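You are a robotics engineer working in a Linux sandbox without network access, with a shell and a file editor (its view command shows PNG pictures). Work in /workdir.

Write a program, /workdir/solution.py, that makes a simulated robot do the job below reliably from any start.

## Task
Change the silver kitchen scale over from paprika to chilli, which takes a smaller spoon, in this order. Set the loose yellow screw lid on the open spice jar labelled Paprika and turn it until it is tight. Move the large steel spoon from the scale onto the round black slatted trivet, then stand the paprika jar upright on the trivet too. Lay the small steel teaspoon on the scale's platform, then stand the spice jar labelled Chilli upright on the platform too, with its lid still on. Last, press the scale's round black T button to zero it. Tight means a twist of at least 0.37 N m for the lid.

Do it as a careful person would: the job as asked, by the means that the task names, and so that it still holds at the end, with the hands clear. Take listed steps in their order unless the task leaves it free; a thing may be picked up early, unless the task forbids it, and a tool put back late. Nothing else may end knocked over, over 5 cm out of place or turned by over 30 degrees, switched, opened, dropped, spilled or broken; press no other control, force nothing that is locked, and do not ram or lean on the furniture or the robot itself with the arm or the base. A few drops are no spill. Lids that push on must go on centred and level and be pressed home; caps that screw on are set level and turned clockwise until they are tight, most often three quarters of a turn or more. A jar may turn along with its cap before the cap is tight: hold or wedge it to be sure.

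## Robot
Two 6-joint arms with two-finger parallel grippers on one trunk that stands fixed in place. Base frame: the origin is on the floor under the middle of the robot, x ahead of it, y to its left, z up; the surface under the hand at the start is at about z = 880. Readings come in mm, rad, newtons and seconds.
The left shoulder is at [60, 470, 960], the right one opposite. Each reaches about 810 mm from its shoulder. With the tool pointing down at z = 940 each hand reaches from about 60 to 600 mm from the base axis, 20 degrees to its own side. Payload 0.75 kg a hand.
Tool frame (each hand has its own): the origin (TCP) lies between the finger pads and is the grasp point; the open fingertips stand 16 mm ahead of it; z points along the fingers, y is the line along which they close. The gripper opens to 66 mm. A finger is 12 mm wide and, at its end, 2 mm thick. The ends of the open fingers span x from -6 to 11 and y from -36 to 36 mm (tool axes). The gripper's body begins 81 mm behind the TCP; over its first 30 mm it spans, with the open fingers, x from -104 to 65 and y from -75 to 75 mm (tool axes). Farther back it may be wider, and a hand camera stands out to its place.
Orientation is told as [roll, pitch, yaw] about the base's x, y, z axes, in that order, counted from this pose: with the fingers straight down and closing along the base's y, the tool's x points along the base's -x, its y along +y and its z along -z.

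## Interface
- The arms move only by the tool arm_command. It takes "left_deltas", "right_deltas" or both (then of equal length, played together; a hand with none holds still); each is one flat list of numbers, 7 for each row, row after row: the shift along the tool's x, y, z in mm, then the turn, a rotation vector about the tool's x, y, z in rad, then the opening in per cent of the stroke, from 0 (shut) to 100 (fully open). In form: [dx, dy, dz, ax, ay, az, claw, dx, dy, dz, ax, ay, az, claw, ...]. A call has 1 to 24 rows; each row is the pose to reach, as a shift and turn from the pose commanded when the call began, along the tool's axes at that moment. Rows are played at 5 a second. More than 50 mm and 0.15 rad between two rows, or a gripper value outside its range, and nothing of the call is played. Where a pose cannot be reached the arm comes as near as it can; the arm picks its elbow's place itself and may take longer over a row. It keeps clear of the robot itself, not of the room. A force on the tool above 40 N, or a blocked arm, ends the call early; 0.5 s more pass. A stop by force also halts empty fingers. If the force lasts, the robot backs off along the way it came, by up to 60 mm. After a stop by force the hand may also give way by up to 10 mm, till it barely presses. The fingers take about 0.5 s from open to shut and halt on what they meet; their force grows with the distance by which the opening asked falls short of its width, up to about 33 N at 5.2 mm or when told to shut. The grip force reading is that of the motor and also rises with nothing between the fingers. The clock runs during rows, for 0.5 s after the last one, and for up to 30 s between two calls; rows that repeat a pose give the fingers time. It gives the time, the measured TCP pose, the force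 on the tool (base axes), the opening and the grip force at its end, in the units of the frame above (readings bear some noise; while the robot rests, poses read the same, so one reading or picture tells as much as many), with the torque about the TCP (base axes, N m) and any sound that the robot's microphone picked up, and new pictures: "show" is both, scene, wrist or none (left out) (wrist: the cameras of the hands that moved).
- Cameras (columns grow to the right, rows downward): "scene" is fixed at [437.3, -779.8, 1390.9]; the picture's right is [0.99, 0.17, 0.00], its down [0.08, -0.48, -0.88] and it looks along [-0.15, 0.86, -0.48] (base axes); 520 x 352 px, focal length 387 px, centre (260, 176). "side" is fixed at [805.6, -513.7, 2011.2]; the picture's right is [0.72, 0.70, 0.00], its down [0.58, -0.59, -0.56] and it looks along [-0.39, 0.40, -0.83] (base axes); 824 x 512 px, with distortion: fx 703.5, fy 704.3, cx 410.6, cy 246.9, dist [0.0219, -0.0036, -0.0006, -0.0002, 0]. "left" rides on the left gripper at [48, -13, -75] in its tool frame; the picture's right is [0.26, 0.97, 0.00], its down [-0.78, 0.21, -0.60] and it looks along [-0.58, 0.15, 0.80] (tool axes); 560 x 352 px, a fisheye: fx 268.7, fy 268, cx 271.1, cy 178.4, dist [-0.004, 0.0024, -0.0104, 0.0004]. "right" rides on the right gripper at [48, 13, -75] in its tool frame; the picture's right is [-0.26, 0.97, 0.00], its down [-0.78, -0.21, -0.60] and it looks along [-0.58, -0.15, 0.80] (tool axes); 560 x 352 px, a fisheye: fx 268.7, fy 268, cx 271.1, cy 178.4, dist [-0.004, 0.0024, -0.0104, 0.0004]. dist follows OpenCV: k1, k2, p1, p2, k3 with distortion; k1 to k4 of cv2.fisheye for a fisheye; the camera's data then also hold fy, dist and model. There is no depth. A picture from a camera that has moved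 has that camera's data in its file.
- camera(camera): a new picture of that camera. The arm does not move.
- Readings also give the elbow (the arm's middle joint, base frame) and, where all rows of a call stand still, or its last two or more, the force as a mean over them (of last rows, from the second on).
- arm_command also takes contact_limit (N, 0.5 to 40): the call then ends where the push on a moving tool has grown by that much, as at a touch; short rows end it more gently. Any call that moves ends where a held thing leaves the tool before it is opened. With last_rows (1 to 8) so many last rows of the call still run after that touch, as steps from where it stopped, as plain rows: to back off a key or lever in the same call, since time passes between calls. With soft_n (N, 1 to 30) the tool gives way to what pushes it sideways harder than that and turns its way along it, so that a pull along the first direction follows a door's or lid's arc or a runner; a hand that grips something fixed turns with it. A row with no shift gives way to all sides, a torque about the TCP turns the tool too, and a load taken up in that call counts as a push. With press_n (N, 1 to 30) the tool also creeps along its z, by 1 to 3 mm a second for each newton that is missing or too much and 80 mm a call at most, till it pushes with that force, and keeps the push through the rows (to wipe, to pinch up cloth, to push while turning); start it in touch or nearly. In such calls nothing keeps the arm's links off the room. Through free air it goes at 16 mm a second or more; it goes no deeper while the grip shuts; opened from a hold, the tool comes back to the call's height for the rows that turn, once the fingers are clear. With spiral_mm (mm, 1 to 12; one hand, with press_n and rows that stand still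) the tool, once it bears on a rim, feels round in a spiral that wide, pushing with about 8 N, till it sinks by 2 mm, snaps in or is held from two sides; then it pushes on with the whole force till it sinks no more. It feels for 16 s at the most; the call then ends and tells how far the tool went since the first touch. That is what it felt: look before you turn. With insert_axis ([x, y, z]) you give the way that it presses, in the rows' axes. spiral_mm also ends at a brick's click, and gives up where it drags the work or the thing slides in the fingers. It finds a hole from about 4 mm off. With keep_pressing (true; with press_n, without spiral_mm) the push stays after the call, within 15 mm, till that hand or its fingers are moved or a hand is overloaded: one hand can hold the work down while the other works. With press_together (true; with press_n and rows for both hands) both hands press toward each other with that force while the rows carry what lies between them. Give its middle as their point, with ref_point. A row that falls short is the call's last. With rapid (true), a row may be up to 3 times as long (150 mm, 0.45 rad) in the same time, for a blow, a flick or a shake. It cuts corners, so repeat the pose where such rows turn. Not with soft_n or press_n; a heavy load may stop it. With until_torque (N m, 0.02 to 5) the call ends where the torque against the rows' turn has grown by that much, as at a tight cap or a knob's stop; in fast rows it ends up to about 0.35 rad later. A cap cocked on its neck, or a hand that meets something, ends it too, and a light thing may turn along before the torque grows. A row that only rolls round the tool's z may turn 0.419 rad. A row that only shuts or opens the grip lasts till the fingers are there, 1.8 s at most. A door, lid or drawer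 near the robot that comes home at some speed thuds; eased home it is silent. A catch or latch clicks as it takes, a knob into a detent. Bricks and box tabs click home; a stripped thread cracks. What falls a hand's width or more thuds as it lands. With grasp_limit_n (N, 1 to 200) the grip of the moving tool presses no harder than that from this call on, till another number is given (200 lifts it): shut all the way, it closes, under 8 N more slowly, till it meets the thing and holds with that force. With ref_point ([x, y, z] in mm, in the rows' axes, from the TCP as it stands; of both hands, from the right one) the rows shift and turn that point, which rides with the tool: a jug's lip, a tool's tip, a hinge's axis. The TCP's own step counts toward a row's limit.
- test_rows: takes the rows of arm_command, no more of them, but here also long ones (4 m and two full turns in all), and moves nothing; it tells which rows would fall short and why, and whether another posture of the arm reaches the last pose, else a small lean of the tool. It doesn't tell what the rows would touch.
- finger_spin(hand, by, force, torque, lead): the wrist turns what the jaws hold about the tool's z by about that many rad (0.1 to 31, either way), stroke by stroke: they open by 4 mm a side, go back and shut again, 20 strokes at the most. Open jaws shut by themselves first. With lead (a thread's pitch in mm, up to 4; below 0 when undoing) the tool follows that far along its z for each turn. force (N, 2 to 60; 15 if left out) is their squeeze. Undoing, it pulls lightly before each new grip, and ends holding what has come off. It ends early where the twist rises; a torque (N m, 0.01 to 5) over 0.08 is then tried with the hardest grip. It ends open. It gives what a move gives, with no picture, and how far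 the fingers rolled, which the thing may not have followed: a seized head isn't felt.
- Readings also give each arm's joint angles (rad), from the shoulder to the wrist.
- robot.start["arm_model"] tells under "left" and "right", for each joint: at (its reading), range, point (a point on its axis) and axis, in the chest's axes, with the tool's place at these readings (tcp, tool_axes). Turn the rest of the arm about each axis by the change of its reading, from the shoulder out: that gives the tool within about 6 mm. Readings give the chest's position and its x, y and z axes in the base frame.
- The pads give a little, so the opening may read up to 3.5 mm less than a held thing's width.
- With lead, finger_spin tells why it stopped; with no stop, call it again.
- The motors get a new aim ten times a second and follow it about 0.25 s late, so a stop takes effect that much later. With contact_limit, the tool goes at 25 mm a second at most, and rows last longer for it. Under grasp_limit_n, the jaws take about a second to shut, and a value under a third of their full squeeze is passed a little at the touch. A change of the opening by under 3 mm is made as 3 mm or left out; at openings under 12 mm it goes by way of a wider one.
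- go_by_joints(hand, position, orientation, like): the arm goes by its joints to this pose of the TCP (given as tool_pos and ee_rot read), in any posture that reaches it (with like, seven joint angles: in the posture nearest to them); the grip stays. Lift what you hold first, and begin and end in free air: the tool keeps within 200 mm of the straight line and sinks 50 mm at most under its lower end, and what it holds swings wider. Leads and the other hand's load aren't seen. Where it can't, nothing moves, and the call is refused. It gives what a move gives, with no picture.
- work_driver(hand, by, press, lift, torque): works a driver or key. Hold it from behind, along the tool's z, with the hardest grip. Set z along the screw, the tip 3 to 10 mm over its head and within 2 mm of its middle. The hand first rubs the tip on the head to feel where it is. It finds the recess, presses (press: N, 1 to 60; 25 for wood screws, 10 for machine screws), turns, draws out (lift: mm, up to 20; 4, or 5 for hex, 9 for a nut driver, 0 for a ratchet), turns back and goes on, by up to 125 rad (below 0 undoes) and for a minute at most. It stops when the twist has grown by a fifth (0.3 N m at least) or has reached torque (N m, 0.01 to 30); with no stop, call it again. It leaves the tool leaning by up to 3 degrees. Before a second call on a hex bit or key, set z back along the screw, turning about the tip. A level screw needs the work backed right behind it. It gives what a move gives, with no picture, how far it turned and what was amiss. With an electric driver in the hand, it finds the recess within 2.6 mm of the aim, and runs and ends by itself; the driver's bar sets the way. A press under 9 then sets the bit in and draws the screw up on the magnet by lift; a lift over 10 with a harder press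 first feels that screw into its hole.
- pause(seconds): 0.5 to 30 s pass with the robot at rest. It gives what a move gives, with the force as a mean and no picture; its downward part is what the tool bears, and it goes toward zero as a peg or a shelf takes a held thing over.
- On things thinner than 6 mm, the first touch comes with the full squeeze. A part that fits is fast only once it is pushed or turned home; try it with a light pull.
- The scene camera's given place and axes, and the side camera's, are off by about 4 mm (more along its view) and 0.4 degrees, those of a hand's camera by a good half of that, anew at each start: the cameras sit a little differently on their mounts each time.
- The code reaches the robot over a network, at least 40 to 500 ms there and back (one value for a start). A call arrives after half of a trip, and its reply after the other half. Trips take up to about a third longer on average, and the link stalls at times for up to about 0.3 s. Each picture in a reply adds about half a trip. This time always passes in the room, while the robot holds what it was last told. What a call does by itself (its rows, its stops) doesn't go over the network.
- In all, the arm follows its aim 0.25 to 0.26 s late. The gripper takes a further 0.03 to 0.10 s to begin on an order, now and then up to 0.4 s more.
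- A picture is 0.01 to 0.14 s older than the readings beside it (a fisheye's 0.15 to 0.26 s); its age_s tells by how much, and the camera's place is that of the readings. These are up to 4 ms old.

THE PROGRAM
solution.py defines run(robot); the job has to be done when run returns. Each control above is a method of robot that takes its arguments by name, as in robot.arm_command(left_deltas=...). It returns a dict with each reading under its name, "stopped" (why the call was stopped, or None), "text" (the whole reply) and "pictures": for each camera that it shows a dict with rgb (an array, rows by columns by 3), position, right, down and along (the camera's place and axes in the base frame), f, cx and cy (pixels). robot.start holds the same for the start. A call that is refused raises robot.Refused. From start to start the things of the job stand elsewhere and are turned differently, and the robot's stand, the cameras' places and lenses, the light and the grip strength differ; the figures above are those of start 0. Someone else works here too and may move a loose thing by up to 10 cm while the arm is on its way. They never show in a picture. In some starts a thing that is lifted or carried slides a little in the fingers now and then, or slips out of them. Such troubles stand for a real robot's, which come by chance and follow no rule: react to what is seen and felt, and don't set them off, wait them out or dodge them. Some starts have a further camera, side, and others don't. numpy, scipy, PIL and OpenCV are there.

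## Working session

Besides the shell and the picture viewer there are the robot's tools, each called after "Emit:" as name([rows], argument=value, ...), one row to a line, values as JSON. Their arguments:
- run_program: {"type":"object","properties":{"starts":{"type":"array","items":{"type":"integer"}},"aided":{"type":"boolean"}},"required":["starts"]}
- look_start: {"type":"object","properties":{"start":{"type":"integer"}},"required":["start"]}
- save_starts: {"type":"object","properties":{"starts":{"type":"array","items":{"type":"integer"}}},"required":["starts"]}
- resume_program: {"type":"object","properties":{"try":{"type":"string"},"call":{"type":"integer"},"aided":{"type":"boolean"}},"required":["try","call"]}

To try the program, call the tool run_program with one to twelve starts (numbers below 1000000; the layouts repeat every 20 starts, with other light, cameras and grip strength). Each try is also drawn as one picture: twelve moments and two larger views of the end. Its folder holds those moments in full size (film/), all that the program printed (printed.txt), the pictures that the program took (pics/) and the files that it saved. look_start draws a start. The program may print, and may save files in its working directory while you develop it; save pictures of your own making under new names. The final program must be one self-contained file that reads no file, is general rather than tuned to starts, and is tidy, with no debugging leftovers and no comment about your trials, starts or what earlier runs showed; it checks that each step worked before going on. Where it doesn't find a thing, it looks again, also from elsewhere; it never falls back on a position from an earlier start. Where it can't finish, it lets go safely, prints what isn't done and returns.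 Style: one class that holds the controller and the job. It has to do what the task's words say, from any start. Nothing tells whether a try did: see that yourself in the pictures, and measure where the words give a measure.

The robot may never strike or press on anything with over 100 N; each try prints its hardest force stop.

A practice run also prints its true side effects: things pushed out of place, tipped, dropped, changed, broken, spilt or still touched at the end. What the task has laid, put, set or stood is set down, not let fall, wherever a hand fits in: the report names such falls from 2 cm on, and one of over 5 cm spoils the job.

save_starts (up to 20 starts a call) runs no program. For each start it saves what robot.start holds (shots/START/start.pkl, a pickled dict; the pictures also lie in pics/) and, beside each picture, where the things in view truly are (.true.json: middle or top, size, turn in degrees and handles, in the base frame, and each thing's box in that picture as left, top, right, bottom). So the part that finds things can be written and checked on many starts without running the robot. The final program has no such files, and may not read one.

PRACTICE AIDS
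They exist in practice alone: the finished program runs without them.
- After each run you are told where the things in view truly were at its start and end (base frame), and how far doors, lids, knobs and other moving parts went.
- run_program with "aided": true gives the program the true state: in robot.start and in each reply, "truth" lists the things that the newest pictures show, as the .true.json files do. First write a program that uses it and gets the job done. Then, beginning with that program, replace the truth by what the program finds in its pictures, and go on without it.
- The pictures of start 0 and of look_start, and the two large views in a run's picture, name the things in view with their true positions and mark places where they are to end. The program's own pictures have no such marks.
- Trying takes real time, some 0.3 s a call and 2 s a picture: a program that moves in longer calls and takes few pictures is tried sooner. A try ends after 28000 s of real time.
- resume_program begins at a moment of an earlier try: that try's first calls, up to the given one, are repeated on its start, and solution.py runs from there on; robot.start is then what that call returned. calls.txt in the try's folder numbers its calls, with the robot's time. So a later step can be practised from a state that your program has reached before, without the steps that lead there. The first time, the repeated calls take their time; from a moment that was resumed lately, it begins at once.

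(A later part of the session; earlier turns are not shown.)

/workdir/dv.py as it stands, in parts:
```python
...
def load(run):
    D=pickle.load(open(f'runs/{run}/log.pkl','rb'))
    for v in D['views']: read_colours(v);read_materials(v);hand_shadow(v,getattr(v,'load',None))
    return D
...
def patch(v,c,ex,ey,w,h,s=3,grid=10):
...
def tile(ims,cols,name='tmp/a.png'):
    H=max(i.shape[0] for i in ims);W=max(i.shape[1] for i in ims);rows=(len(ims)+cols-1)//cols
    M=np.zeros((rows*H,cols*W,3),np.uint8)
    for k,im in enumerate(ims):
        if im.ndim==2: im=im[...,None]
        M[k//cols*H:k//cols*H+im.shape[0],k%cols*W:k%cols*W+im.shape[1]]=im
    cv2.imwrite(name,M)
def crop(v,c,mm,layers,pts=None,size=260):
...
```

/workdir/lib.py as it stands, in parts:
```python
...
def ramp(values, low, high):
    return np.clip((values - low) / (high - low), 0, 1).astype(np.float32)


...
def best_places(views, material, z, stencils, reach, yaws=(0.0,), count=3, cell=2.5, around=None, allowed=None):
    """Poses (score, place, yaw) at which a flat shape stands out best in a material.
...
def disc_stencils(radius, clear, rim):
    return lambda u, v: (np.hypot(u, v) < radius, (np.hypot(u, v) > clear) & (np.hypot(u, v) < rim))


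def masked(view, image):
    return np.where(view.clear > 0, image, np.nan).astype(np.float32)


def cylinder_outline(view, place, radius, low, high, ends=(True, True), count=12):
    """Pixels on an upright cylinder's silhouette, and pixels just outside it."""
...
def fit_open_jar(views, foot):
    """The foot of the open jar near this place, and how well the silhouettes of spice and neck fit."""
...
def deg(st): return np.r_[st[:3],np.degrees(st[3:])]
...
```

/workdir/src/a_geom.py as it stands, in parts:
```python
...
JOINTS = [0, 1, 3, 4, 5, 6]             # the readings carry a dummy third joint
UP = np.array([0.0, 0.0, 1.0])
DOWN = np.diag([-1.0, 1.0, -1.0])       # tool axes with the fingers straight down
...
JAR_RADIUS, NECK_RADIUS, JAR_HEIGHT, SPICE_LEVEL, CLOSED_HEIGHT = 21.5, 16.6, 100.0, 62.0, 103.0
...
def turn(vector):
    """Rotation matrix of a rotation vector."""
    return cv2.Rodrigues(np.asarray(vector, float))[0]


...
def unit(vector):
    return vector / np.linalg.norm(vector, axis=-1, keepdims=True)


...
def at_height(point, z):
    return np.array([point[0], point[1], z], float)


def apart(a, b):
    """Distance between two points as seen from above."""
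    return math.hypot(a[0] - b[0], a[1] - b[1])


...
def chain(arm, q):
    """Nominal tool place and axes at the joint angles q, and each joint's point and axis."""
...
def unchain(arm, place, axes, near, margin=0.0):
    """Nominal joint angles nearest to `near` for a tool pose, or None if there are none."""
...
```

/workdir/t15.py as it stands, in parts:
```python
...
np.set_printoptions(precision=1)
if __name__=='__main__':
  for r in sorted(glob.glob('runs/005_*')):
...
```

```bash
cd /workdir && cat > t27.py <<'E'
from dv import *
import sys
run=sys.argv[1];a,b=map(int,sys.argv[2:4])
D=pickle.load(open(f'runs/{run}/log.pkl','rb'));L=D['log']
np.set_printoptions(precision=2)
for i,(c,k,o,st) in list(enumerate(L))[a:b]:
    h='left' if 'left_deltas' in k else 'right'
    d=np.array(k[h+'_deltas']).reshape(-1,7)
    print(i,h[0],len(d),d[-1,:3].round(1),d[-1,6],deg(st[h][0]).round(1),np.array(o[h+'_tool_pos']),np.degrees(np.array(o[h+'_joint angles'])[JOINTS]).round(2),o[h+'_ft_force'],o[h+'_finger_gap'])
E
python3 t27.py 010_start131 12 30; grep -n "LEG lid\|see lid" runs/010_start131/notes.txt | head; python3 t27.py 010_start131 44 58
```

```text
12 l 14 [-269.7 -116.9  135.9] 100.0 [ 324.7   19.8 1037.8  -75.    -0.2] [ 329.    17.9 1038.7] [ 59.07  38.27  36.21   0.52 104.28 -17.99] [-13.8, 24.8, -11.8] 66.0
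13 l 6 [  1.4  -0.4 108.3] 100.0 [326.2  21.3 928.  -74.8  -0.5] [328.7  17.2 928.9] [ 58.9   36.38  60.79   1.2   81.88 -17.99] [4.1, -7.3, 5.3] 66.0
14 l 2 [-1.9 -2.2  4.1] 100.0 [325.8  19.1 925.6 -74.9   0.2] [328.6  15.  926. ] [ 59.01  36.38  61.31   1.2   80.9  -17.99] [5.0, -6.3, 5.2] 66.0
15 l 3 [ 0.8  0.5 24.7] 100.0 [325.1  18.9 902.9 -75.1  -0. ] [327.9  14.7 903.2] [ 59.07  37.47  63.88   1.2   77.41 -17.99] [-0.7, 2.6, 2.9] 66.0
16 l 2 [0.3 1.5 0.6] 100.0 [325.1  18.9 902.6 -75.1  -0. ] [327.9  14.7 902.9] [ 59.07  37.47  63.88   1.2   77.41 -17.99] [-2.5, 3.8, 2.8] 66.0
17 l 2 [-0.   0.3  0.6] 100.0 [325.2  19.  901.1 -75.1  -0.2] [328.1  14.8 901.4] [ 59.01  37.59  63.88   1.2   77.29 -17.99] [-5.0, 8.1, 3.0] 66.0
18 l 3 [0. 0. 0.] 0.0 [326.3  18.4 900.3 -75.1   0.1] [329.2  14.3 900.6] [ 59.01  37.59  64.11   1.09  76.78 -17.99] [-1.8, 0.2, 3.9] 38.4
19 l 9 [ 14.4  30.3 -48.4] 0.0 [350.9  40.6 927.8 -45.1  -0.1] [354.   36.7 928.1] [55.29 35.41 62.62  1.38 80.79  8.08] [15.2, -22.5, 0.9] 38.4
20 l 7 [ -4.6  -2.5 -94.7] 0.0 [ 350.7   42.5 1042.4  -44.8    0.2] [ 353.6   39.1 1042.7] [ 55.18  36.38  38.79   1.32 103.3    8.42] [-16.3, 22.9, -12.2] 38.4
21 l 11 [  5.3 182.4  -2.3] 0.0 [ 479.9  168.9 1038.2  -45.1    0.1] [ 484.2  166.3 1039. ] [ 35.12  36.38  39.59   1.32 102.67 -11.92] [-23.9, 16.4, -10.2] 38.4
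22 l 8 [  7.7 -93.5  -6.9] 0.0 [ 410.5  110.7 1029.   -44.8   -0.3] [ 415.4  107.9 1029.9] [45.09 31.63 49.79  1.2  97.8  -1.78] [21.0, -20.3, 7.7] 38.4
23 l 2 [ 2.2 -1.1 -3.2] 0.0 [ 408.5  111.2 1032.4  -44.8   -0.1] [ 413.4  108.4 1033.4] [45.21 31.   50.08  1.2  97.8  -1.72] [18.2, -19.3, 6.2] 38.4
24 l 2 [-0.7 -0.6 10.6] 0.0 [ 407.5  111.5 1023.   -45.1   -0.4] [ 411.8  108.4 1023.8] [45.32 30.42 52.88  1.2  95.8  -1.6 ] [20.5, -20.1, 7.0] 38.4
25 l 2 [-0.8  1.9  0.1] 0.0 [ 407.4  111.6 1023.2  -45.1   -0.3] [ 411.7  108.5 1024. ] [45.32 30.42 52.88  1.2  95.8  -1.6 ] [12.8, -12.9, 2.9] 38.4
26 l 2 [-4.8  0.3 12.3] 0.0 [ 409.8  109.6 1024.5  -45.     0.6] [ 414.1  106.5 1025.4] [45.32 30.42 52.71  1.09 95.11 -1.6 ] [-14.9, 14.2, -8.4] 38.4
27 l 2 [2.6 0.  0.7] 0.0 [ 409.6  109.6 1024.5  -45.     0.6] [ 413.9  106.5 1025.4] [45.32 30.42 52.71  1.09 95.11 -1.6 ] [5.5, -4.8, 4.6] 38.4
28 l 2 [ 2.4  0.1 11.4] 0.0 [ 407.8  111.2 1016.7  -45.    -0.2] [ 412.1  108.1 1017.5] [45.38 30.31 54.32  0.97 94.48 -1.72] [14.9, -14.5, 16.7] 38.4
29 l 2 [ 0.1 -0.5  5.4] 0.0 [ 407.8  111.3 1015.   -45.     0.1] [ 412.1  108.2 1015.9] [45.38 29.91 55.18  0.97 93.62 -1.72] [13.3, -13.7, 17.6] 38.8
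3:    see lid [7, 8, 9] ['0.97 [324.9  19.9 880. ] 0', '0.95 [324.9  20.1 880. ] 0', '0.93 [324.9  20.2 880. ] 0']
9:LEG lid left [325.4  17.9 901.  285.    0. ] -> [ 409.8  110.8 1007.5  315.     0. ] 0.0s
11:    see lid [10] ['0.96 [324.9  20.8 880. ] 0']
13:    see lid [11] ['0.92 [324.9  20.8 880. ] 0', '0.90 [324.9  20.8 880. ] 0']
27:    see lid [18] ['1.00 [284.   71.4 880. ] 0']
28:LEG lid left [285.8  70.4 901.  330.    0. ] -> [ 408.5  110.6 1007.5  315.     0. ] 0.0s
30:    see lid [19] ['1.00 [284.   71.4 880. ] 0', '1.00 [284.3  71.  880. ] 0']
32:    see lid [20] ['0.94 [284.8  71.4 880. ] 0']
44 l 3 [ 0.5 -0.1 24.6] 100.0 [285.7  70.1 900.8 -30.2  -0. ] [288.4  66.9 901.3] [59.99 24.52 86.4   1.2  67.78 27.79] [2.2, -1.1, 5.9] 65.6
45 l 3 [0. 0. 0.] 0.0 [284.7  70.  897.6 -30.1  -0.4] [287.4  66.8 898.1] [59.99 24.92 86.52  1.49 67.72 27.79] [-1.0, 2.2, 4.2] 38.4
46 l 9 [-73.8   8.3 -35.7] 0.0 [349.8  39.2 931.7 -45.    0.1] [353.1  36.1 932.3] [55.41 35.12 62.4   1.32 81.07  8.42] [-12.9, 17.8, -4.2] 38.4
47 l 7 [  -1.2   -1.2 -106. ] 0.0 [ 350.6   40.7 1038.6  -44.8   -0.2] [ 354.    37.5 1039.2] [ 55.29  37.18  38.22   1.32 103.59   8.42] [-17.3, 22.8, -12.2] 38.4
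48 l 11 [  7.6 181.   -4. ] 0.0 [ 479.   169.2 1035.7  -44.9   -0.1] [ 483.4  166.7 1036.7] [ 35.01  36.21  40.51   1.49 102.27 -11.8 ] [-22.4, 15.9, -10.7] 38.4
49 l 7 [  6.7 -91.2  -7.5] 0.0 [ 409.5  109.9 1028.2  -45.    -0.7] [ 414.3  107.2 1028.5] [45.21 31.68 49.68  1.09 97.92 -1.78] [21.6, -21.1, 8.1] 38.4
50 l 2 [ 0.6  1.9 -4.1] 0.0 [ 409.3  110.7 1032.   -44.9    0.2] [ 414.1  108.  1032.4] [45.09 30.71 50.82  1.32 97.   -1.78] [21.1, -20.8, 8.0] 38.4
51 l 2 [ 4.  -0.  12.8] 0.0 [ 406.8  113.7 1020.   -45.4   -0.3] [ 411.1  110.9 1020.8] [45.09 29.51 55.    1.38 94.42 -2.41] [17.3, -18.0, 5.8] 38.4
52 l 2 [-3.7  1.3 10.9] 0.0 [ 407.2  113.6 1025.7  -45.2    0. ] [ 411.5  110.8 1026.6] [45.09 29.62 53.8   1.38 95.4  -2.18] [-11.9, 10.9, -5.6] 38.4
53 l 2 [0.6 0.  6.7] 0.0 [ 408.2  113.6 1021.8  -44.8    0.1] [ 412.5  110.8 1022.7] [45.09 29.62 54.37  1.2  94.6  -1.78] [-0.7, 0.1, 3.2] 38.4
54 l 2 [-1.3 -0.6 -4.8] 0.0 [ 408.5  113.2 1023.8  -44.9   -0.1] [ 412.8  110.4 1024.7] [45.09 30.02 53.4   1.2  95.51 -1.78] [-17.2, 16.4, -9.3] 38.4
55 l 2 [ 3.4 -0.1 -5.5] 0.0 [ 408.5  113.1 1012.7  -44.9   -0.3] [ 412.8  110.3 1013.6] [44.98 29.91 55.69  1.38 93.39 -1.78] [20.2, -20.6, 5.2] 38.4
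56 l 2 [ 0.1 -1.2  5. ] 0.0 [ 408.7  112.9 1009.2  -44.8   -0.1] [ 413.   110.1 1010.1] [44.98 29.79 56.61  1.38 92.48 -1.78] [19.0, -16.8, 5.3] 38.4
57 l 2 [0.1 0.  2.5] 0.0 [ 408.5  113.2 1006.8  -44.8   -0.3] [ 412.8  110.4 1007.7] [44.98 29.79 57.01  1.38 92.19 -1.78] [18.5, -19.7, 4.9] 38.4
```

```bash
cd /workdir && cat > t28.py <<'E'
from dv import *
import sys
def table(run,h):
    D=pickle.load(open(f'runs/{run}/log.pkl','rb'));L=D['log'];arm=D['arms'][h];S=D['start']
    def pose(o): return np.array(o[h+'_tool_pos']),Rotation.from_euler('xyz',o[h+'_ee_rot']).as_matrix()@DOWN
    def jn(o):
        q=np.array(o[h+'_joint angles'])[JOINTS];f=unchain(arm,*pose(o),q,margin=-0.003)
        return q if f is None or abs(f-q).max()>0.01 else f
    aim=pose(S);q0=jn(S);R=[];a0=q0
    for i,(c,k,o,st) in enumerate(L):
        if h+'_deltas' not in k: q0=jn(o);continue
        d=np.array(k[h+'_deltas']).reshape(-1,7)[-1]
        aim=aim[0]+aim[1]@d[:3],aim[1]@turn(d[3:6])
        if o['stopped']: break
        q=jn(o);a=unchain(arm,*aim,q,-0.2)
        if a is None: q0=q;continue
        p,_,pts,ax=chain(arm,q);F=np.array(o[h+'_ft_force']);M=np.array(o[h+'_moment'])
        tau=-(np.cross(ax,p-pts)@F/1000+ax@M)
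        lever=apart((pts[2]+pts[4]+p)/3,pts[1]);lev2=apart((pts[4]+p)/2,pts[2])
        R.append(np.r_[i,np.degrees(a-q),tau,np.degrees(q-q0),np.degrees(a-a0),lever,lev2,len(k[h+'_deltas'])//7,st[h][1] is not None]);q0=q;a0=a
    return np.array(R)
def plot(xs,ys,cs,W=520,H=330,title=''):
    im=np.full((H,W,3),255,np.uint8);x0,x1=np.percentile(xs,[0,100]);y0,y1=np.percentile(ys,[0.3,99.7])
    for x,y,c in zip(xs,ys,cs): cv2.circle(im,(int((x-x0)/(x1-x0+1e-9)*(W-20)+10),int(H-10-(y-y0)/(y1-y0+1e-9)*(H-20))),2,c,-1)
    cv2.putText(im,'%s x %.2f..%.2f y %.2f..%.2f'%(title,x0,x1,y0,y1),(5,14),0,0.45,(0,0,0),1);return im
if __name__=='__main__':
    R=table(sys.argv[1],'left');ims=[]
    for j in (1,2,4):
        cs=[(0,0,255) if m>0.1 else (255,0,0) if m<-0.1 else (0,160,0) for m in R[:,13+j]]
        ims+=[plot(R[:,0],R[:,1+j],cs,title='lead%d/call'%j),plot(R[:,1+j],R[:,7+j],cs,title='tau/lead'),plot(R[:,25+(j==2)],R[:,7+j],cs,title='tau/lever')]
    tile(ims,3)
E
python3 t28.py 010_start131
```

```text
(no output)
```

View /workdir/tmp/a.png

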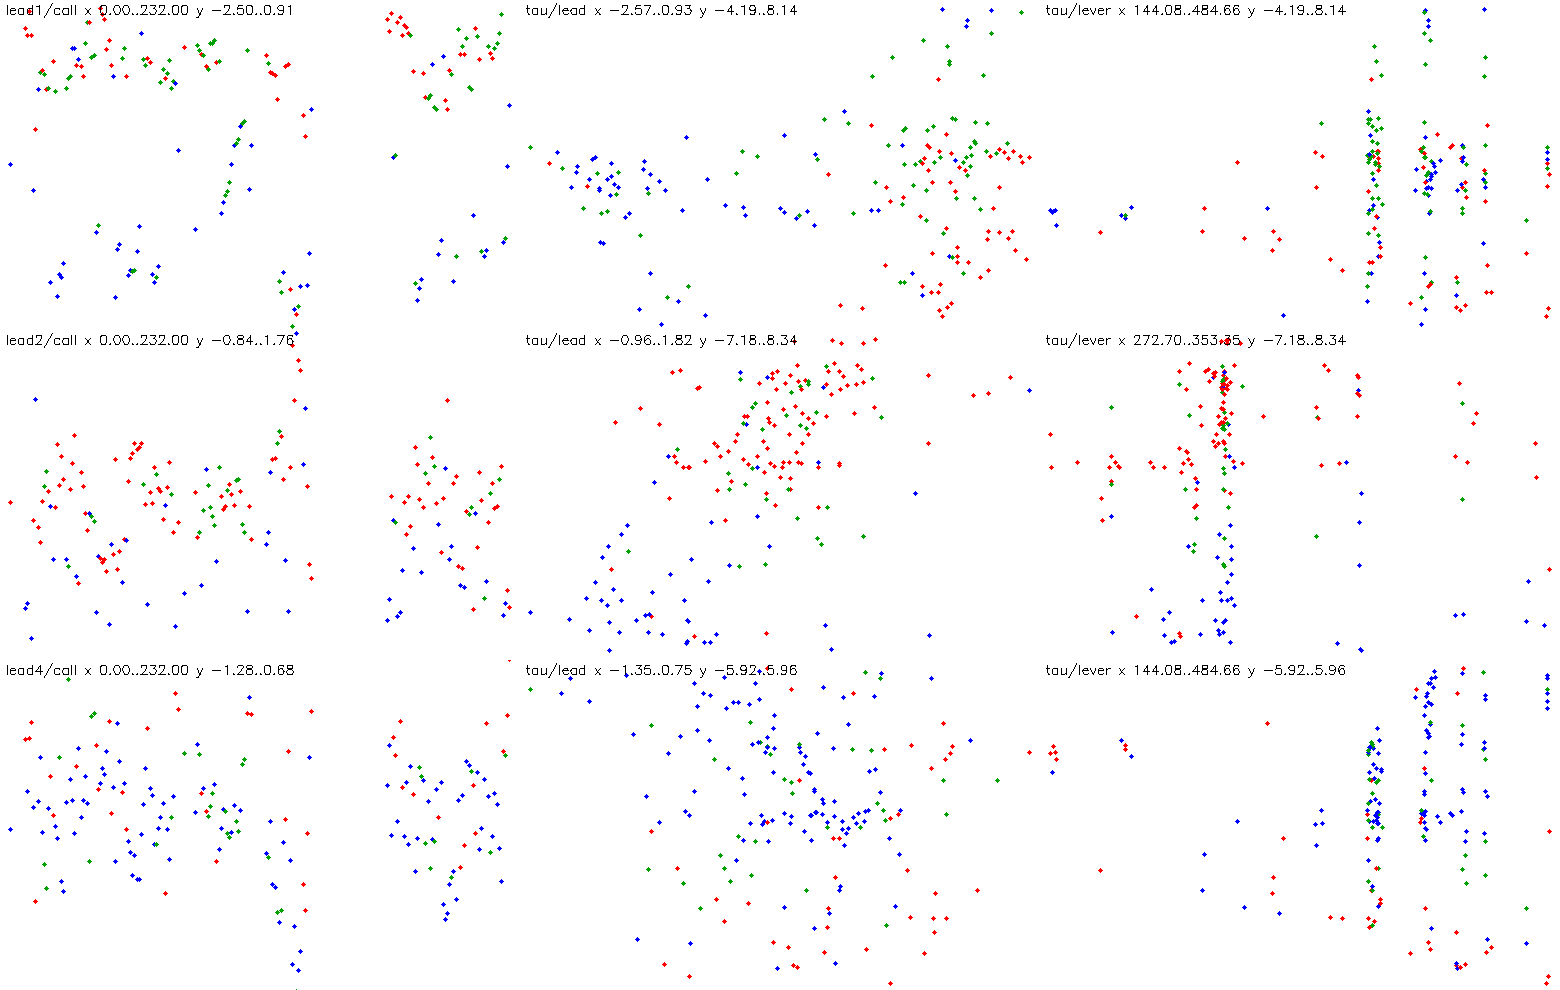

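```bash
cd /workdir && sed -i 's|@F/1000+ax@M)|@F/1000)|' t28.py && python3 t28.py 010_start131 && python3 - <<'E'
from t28 import *
R=table('010_start131','left');np.set_printoptions(precision=2)
for r in R[8:52]: print(int(r[0]),int(r[27]),'lead',r[[1,2,3,5]],'tau',r[[7,8,9,11]],'moved',r[[13,14,15,17]],'cmd',r[[20,21,23]])
E
```

```text
14 2 lead [0.25 0.22 0.07 0.12] tau [0.58 3.02 3.49 1.62] moved [ 0.14 -0.03  0.61 -1.26] cmd [ 0.16  0.49 -0.98]
15 3 lead [ 0.17  0.24  0.41 -0.35] tau [ 0.38  1.38  0.2  -0.5 ] moved [ 0.07  1.09  2.48 -3.32] cmd [ 1.11  2.82 -3.79]
16 2 lead [ 0.01  0.21  0.53 -0.55] tau [-0.12  1.22 -0.34 -0.9 ] moved [ 0.    0.01  0.03 -0.05] cmd [-0.02  0.16 -0.25]
17 2 lead [-0.01  0.04  0.66 -0.7 ] tau [-0.1   1.03 -1.58 -1.89] moved [-0.01  0.16  0.   -0.05] cmd [-0.    0.13 -0.21]
18 3 lead [ 0.02  0.05  0.49 -0.2 ] tau [-0.77  2.    0.88 -0.2 ] moved [-0.03 -0.01  0.17 -0.51] cmd [0. 0. 0.]
19 9 lead [-0.1  -2.08  0.36  0.01] tau [-0.03  1.34  6.84  5.42] moved [-3.68 -2.21 -1.42  3.92] cmd [-4.34 -1.55  4.12]
20 7 lead [-0.07  0.35 -0.08 -0.24] tau [-0.3  -4.04 -7.07 -5.67] moved [ -0.1    1.02 -23.86  22.56] cmd [  3.45 -24.3   22.3 ]
21 11 lead [ 0.05  0.02  0.36 -0.31] tau [-0.3  -3.03 -6.71 -5.83] moved [-20.11  -0.09   0.88  -0.66] cmd [-0.42  1.33 -0.72]
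22 8 lead [ 0.37 -2.24  0.88 -0.39] tau [0.39 1.87 6.83 5.86] moved [ 9.97 -4.85 10.18 -4.9 ] cmd [-7.1  10.71 -4.97]
23 2 lead [ 0.37 -2.    0.54  0.12] tau [-0.24  1.19  5.93  5.32] moved [ 0.12 -0.6   0.34  0.03] cmd [-0.36 -0.    0.54]
24 2 lead [ 0.33 -2.03  0.79 -0.66] tau [0.34 1.7  6.82 5.75] moved [ 0.13 -0.36  2.45 -1.75] cmd [-0.39  2.69 -2.53]
25 2 lead [ 0.11 -1.88  0.59 -0.72] tau [0.09 0.3  3.86 3.64] moved [-0.   -0.15  0.21 -0.18] cmd [ 0.01  0.01 -0.24]
26 2 lead [ 0.15  0.05 -0.08 -0.16] tau [-0.39 -2.92 -5.91 -4.16] moved [-0.02  0.02 -0.29 -0.65] cmd [ 1.94 -0.96 -0.09]
27 2 lead [ 0.12  0.16 -0.14  0.61] tau [0.3  1.86 2.59 1.48] moved [ 0.02 -0.04  0.07 -0.03] cmd [0.08 0.01 0.74]
28 2 lead [ 0.08  0.18  0.51 -0.01] tau [0.29 7.24 8.61 4.21] moved [ 0.05 -0.07  1.63 -0.7 ] cmd [-0.06  2.27 -1.32]
29 2 lead [ 0.09  0.48  0.73 -0.14] tau [-0.01  7.82  8.67  3.89] moved [-0.03 -0.38  0.95 -0.91] cmd [-0.08  1.17 -1.04]
30 2 lead [ 0.08  0.49  0.96 -0.35] tau [0.2  8.15 8.81 3.82] moved [ 0.01 -0.14  0.33 -0.3 ] cmd [-0.13  0.56 -0.51]
31 4 lead [ 0.07  0.3  -0.22  0.07] tau [-0.18 -3.09 -6.72 -5.06] moved [ 0.01  1.17 -6.6   5.95] cmd [ 0.98 -7.78  6.36]
32 22 lead [ 0.12  0.36 -0.28  0.18] tau [ 0.39 -1.98 -5.8  -3.43] moved [ 14.4   -6.83  35.29 -28.68] cmd [ -6.77  35.23 -28.56]
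33 2 lead [-0.12  0.29  0.65 -0.26] tau [-0.39  2.85  2.31  0.43] moved [-0.05  0.38  1.24 -1.68] cmd [ 0.31  2.17 -2.12]
34 2 lead [-0.12  0.18  0.54 -0.15] tau [-0.02  2.36  2.5   0.8 ] moved [-0.    0.11  0.35 -0.51] cmd [-0.    0.24 -0.4 ]
35 2 lead [-0.1   0.55  0.31  0.01] tau [-0.3   3.22  2.94  0.74] moved [-0.02 -0.03  0.46 -0.56] cmd [ 0.34  0.23 -0.4 ]
36 2 lead [-0.09  0.77  0.17 -0.17] tau [ 0.08  3.22  1.63 -0.22] moved [-0.01 -0.05  0.15 -0.22] cmd [ 0.17  0.   -0.4 ]
37 2 lead [-0.09  0.78  0.31 -0.53] tau [-0.23  2.64 -0.11 -1.24] moved [ 0.01  0.17 -0.14 -0.03] cmd [ 0.18  0.   -0.4 ]
38 2 lead [0.16 0.38 0.28 0.39] tau [0.69 4.14 5.27 2.06] moved [ 0.07 -0.01  0.03 -0.07] cmd [-0.4   0.    0.85]
39 3 lead [0.16 0.41 0.24 0.4 ] tau [-0.05  0.77  1.24  0.57] moved [ 0.   -0.02  0.04 -0.02] cmd [0. 0. 0.]
40 10 lead [-0.06 -1.53 -0.52  0.2 ] tau [ 0.69 -3.8  -2.35  0.09] moved [  0.23  -4.53 -18.88  23.67] cmd [ -6.47 -19.64  23.47]
41 4 lead [-0.26 -1.46 -0.06 -0.07] tau [-0.26 -3.17 -2.99 -0.81] moved [-0.02 -0.05 -0.77  0.72] cmd [ 0.02 -0.31  0.45]
42 6 lead [ 0.06  0.93 -0.07 -0.04] tau [-0.49  2.59  2.25  0.48] moved [ -0.3    1.93  16.98 -18.94] cmd [  4.32  16.97 -18.91]
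43 2 lead [ 0.2   0.86 -0.1   0.06] tau [0.52 2.62 2.25 0.48] moved [ 0.15  0.85  0.34 -1.11] cmd [ 0.78  0.3  -1.01]
44 3 lead [ 0.06  0.81 -0.08  0.02] tau [0.64 2.85 2.31 0.44] moved [ 0.15  1.67  2.33 -3.9 ] cmd [ 1.62  2.36 -3.94]
45 3 lead [ 0.08  0.47 -0.18  0.16] tau [ 0.1   1.8   0.44 -0.47] moved [-0.01  0.34  0.1  -0.14] cmd [0. 0. 0.]
46 9 lead [-0.17  0.58 -0.63  0.35] tau [-0.38 -2.81 -6.52 -4.41] moved [ -4.49  10.25 -24.12  13.43] cmd [ 10.35 -24.57  13.62]
47 7 lead [-0.19  0.3   0.05 -0.23] tau [-0.78 -4.12 -7.13 -5.76] moved [ -0.14   2.05 -24.18  22.38] cmd [  1.76 -23.51  21.81]
48 11 lead [ 0.15  0.18 -0.04 -0.07] tau [-0.06 -3.47 -6.74 -5.53] moved [-20.27  -1.01   2.29  -1.21] cmd [-1.13  2.2  -1.05]
49 7 lead [ 0.04 -2.25  0.76 -0.53] tau [0.36 2.04 7.12 6.05] moved [10.19 -4.51  9.42 -4.46] cmd [-6.94 10.23 -4.93]
50 2 lead [-0.16 -1.73 -0.16  0.34] tau [0.27 1.91 7.01 5.96] moved [-0.15 -0.97  0.91 -0.85] cmd [-0.45 -0.02  0.03]
51 2 lead [-0.13 -1.67 -0.01  0.1 ] tau [-0.11  1.39  6.01  5.01] moved [-0.01 -1.05  4.   -2.41] cmd [-0.99  4.15 -2.65]
52 2 lead [-0.12  0.38 -0.27 -0.1 ] tau [-0.44 -1.74 -4.35 -3.24] moved [-0.   -0.01 -1.09  0.81] cmd [ 2.03 -1.35  0.61]
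53 2 lead [-0.13  0.49  0.09 -0.04] tau [-0.22  1.65  0.87 -0.1 ] moved [ 0.01  0.01  0.74 -0.82] cmd [ 0.11  1.1  -0.76]
54 2 lead [-0.09  0.18  0.08 -0.33] tau [-0.4  -3.15 -6.73 -4.78] moved [-0.04  0.42 -1.09  0.9 ] cmd [ 0.11 -1.09  0.61]
55 2 lead [-0.02 -2.01  0.57 -0.4 ] tau [-0.    1.07  6.67  5.78] moved [-0.08 -0.1   2.3  -2.02] cmd [-2.29  2.79 -2.09]
56 2 lead [ 0.17 -1.95  0.77 -0.47] tau [0.91 1.4  6.18 5.08] moved [ 0.02 -0.15  0.93 -0.95] cmd [-0.1   1.12 -1.02]
57 2 lead [ 0.18 -1.97  0.81 -0.62] tau [-0.3   1.18  6.43  5.41] moved [-0.01 -0.03  0.5  -0.36] cmd [-0.04  0.54 -0.5 ]
```

View /workdir/tmp/a.png

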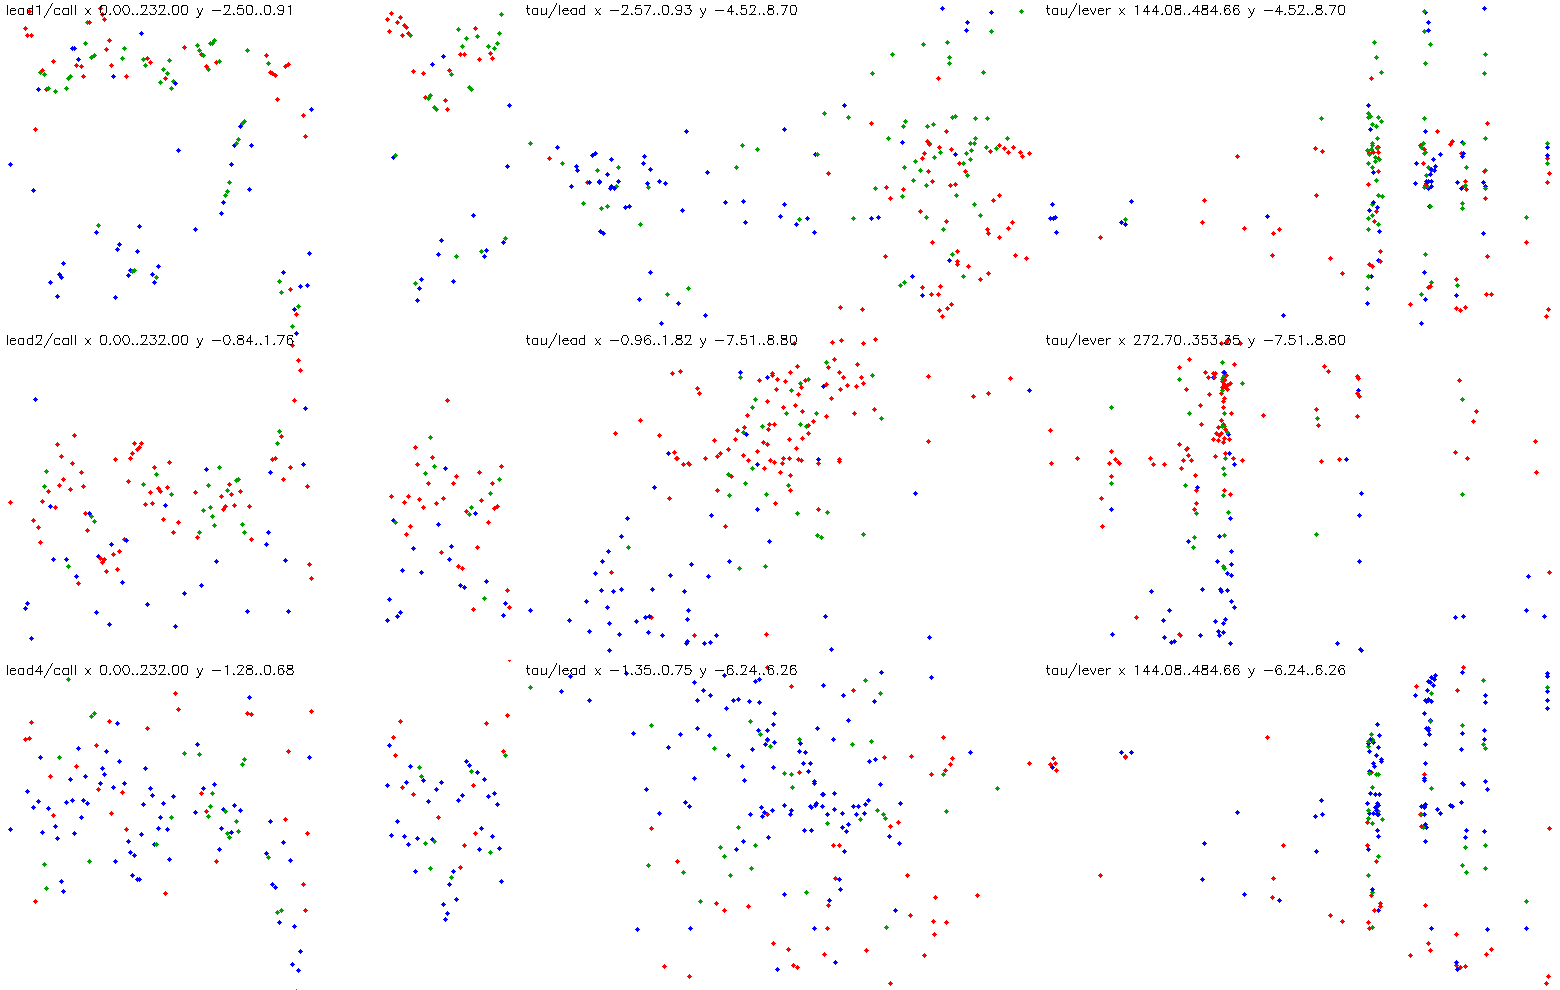

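```bash
cd /workdir && cat > t29.py <<'E'
from dv import *
import sys
ims=[]
for k in sys.argv[1:]:
    run,ids=k.split(':');D=load(run);V=[D['views'][int(i)] for i in ids.split(',')]
    jar=[t for t in V[0].things if t.name=='paprika jar'][0];foot=jar.place
    bp=best_places(V,'spice',foot[2]+SPICE_LEVEL,disc_stencils(15,34,44),45,around=foot)
    f,sh=fit_open_jar(V,foot);print(run,ids,foot,'fit',f-foot,'%.2f'%sh,[(round(a,2),b-foot) for a,b,c in bp])
    for v in V:
        z=foot[2];pts=np.vstack([cylinder_outline(v,f,JAR_RADIUS,z+57,z+68,(False,False))[0],cylinder_outline(v,f,NECK_RADIUS+.7,z+90,z+99,(False,True),8)[0]])
        ims.append(crop(v,f+70*UP,55,[v.rgb,masked(v,v.spice),masked(v,ramp(v.detail,.03,.09))],pts,size=270))
tile(ims,len(ims))
E
python3 t29.py 010_start130:12,13 010_start123:12,13 010_start131:12,13
```

```text
010_start130 12,13 [467.3 200.3 898. ] fit [0.5 0.5 0. ] 0.56 [(0.69, array([-5. ,  2.5, 62. ])), (0.44, array([ -2.5, -12.5,  62. ])), (0.43, array([-17.5,  -7.5,  62. ]))]
010_start123 12,13 [429.  147.7 898. ] fit [0.5 0.4 0. ] 0.53 [(0.7, array([ 0., -5., 62.])), (0.61, array([-150., -155.,   62.])), (0.52, array([ 5., 10., 62.]))]
010_start131 12,13 [408.4 112.2 898. ] fit [0.4 1.1 0. ] 0.48 [(0.7, array([-7.5,  0. , 62. ])), (0.69, array([  -2.5, -145. ,   62. ])), (0.59, array([ 2.5, 12.5, 62. ]))]
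```

View /workdir/tmp/a.png

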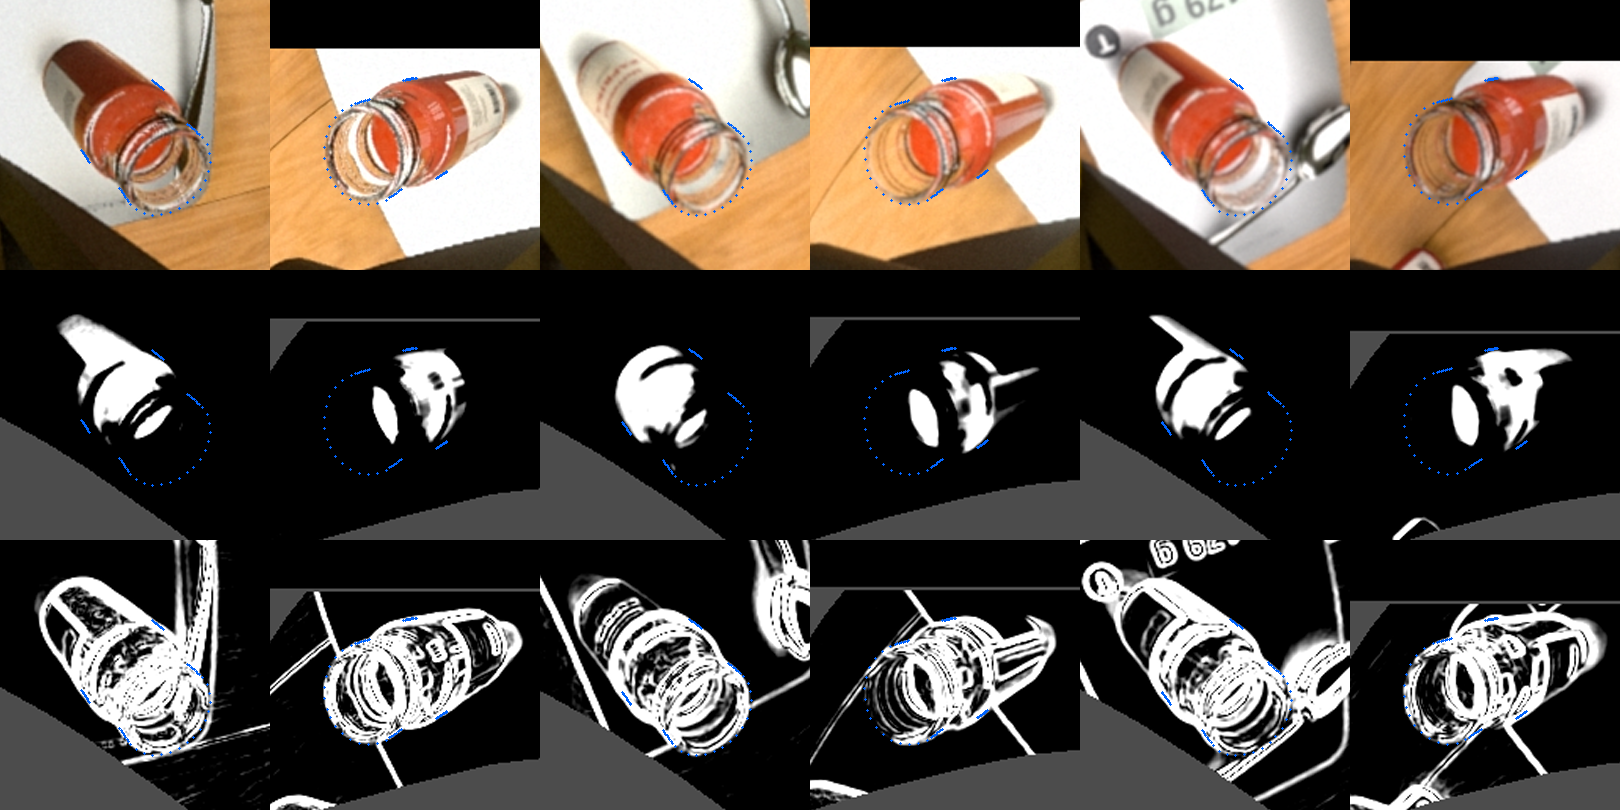

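```bash
cd /workdir && for r in 009_start121 010_start122 010_start130 010_start131; do grep "see paprika" runs/$r/notes.txt | head -7 | cut -c1-110; echo; done; cat t20.py; cat > t30.py <<'E'
from dv import *
import sys
ims=[]
for k in sys.argv[1:]:
    run,ids=k.split(':');D=load(run);V=[D['views'][int(i)] for i in ids.split(',')]
    jar=[t for t in V[0].things if t.name=='paprika jar'][0];foot=jar.place
    f,sh=fit_open_jar(V,foot)
    for v in V:
        side=np.cross(UP,unit(at_height(v.place-f,0)))
        ims.append(patch(v,f+50*UP,side,UP,64,130,s=4.5,grid=10))
tile(ims,len(ims))
E
python3 t30.py 010_start130:12,13 010_start123:12,13 010_start122:12
```

```text
    see paprika jar [7, 8, 9] ['0.79 [360.6 162.6 898. ] 0']
    see paprika jar [12, 13] ['0.66 [360.4 162.2 898. ] 0']
    see paprika jar [16] ['0.92 [360.6 160.8 898. ] 0', '0.90 [360.5 160.8 898. ] 0']
    see paprika jar [17] ['0.90 [360.6 160.8 898. ] 0', '0.90 [360.6 160.8 898. ] 0']
    see paprika jar [20] ['1.00 [245.3  77.2 880. ] 0']
    see paprika jar [21] ['0.92 [245.7  77.9 880. ] 0']
    see paprika jar [25] ['1.00 [245.   76.3 880. ] 0']

    see paprika jar [7, 8, 9] ['0.69 [389.  169.7 898. ] 0', '0.68 [389.  169.7 898. ] 0']
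    see paprika jar [12, 13] ['0.56 [389.9 170.7 898. ] 0']
    see paprika jar [17] ['0.93 [388.7 170.3 898. ] 0']
    see paprika jar [18] ['0.95 [388.9 170.1 898. ] 0']
    see paprika jar [21] ['1.00 [248.   77.9 880. ] 0', '1.00 [248.   77.9 880. ] 0']
    see paprika jar [22] ['0.95 [246.6  77.8 880. ] 0', '0.93 [246.7  77.8 880. ] 0']
    see paprika jar [23] ['1.00 [247.8  77.7 880. ] 0', '1.00 [247.8  77.6 880. ] 0']

    see paprika jar [7, 8, 9] ['0.60 [467.3 200.3 898. ] 0', '0.60 [467.1 200.3 898. ] 0', '0.39 [465.4 203.3 
    see paprika jar [12, 13] []
    see paprika jar [17] []
    see paprika jar [17, 18] ['0.56 [466.7 200.2 898. ] 0']
    see paprika jar [21, 22] ['0.41 [468.3 200.3 898. ] 0']
    see paprika jar [26] ['0.73 [465.9 201.2 898. ] 0']
    see paprika jar [27] ['0.95 [466.6 201.2 898. ] 0']

    see paprika jar [7, 8, 9] ['0.73 [408.4 112.2 898. ] 0', '0.65 [408.7 111.1 898. ] 0', '0.64 [408.8 111.  
    see paprika jar [12, 13] ['0.57 [407. 112. 898.] 0']
    see paprika jar [21, 22] ['0.66 [408.6 112.7 898. ] 0']
    see paprika jar [26] ['0.82 [408.  112.1 898. ] 0', '0.70 [408.7 112.1 898. ] 0']
    see paprika jar [27] ['0.93 [408.  112.6 898. ] 0', '0.88 [408.1 112.6 898. ] 0']
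    see paprika jar [30] ['1.00 [290.6  70.  880. ] 0']
    see paprika jar [31] ['0.92 [289.6  69.3 880. ] 0', '0.92 [289.7  69.4 880. ] 0']

from dv import *
import lib
class R: pass
for run in sorted(glob.glob('runs/005_*')):
    D=load(run[5:]);n=int(run.split('start')[1]);T=truth(n)
    r=R();r.start=D['start'];s=Dev(r);s.arms=D['arms']
    for a in s.arms.values(): a.held=None
    V=D['views'][:10]
    for i,v in enumerate(V): v.index=i
    t=time.process_time()
    s.counter.place,s.counter.yaw=find_counter_edge(V)
    NOTES.clear()
    for th in s.things[1:]: s.locate(th,V)
    out=[]
    for th,k in zip(s.things[1:],('kitchen scale','trivet','lid','chilli','paprika','spoon','teaspoon')):
        out.append('%s %s'%(k[:4],'NONE' if th.place is None else (th.place-T[k][0])[:2].round().astype(int)))
    print(n,s.counter.place[0],round(np.degrees(s.counter.yaw)),*out,'%.1fs'%(time.process_time()-t))
    print('    ',[[x[:4] for x in eval(l[l.index("] [")+2:])] for l in NOTES])
```

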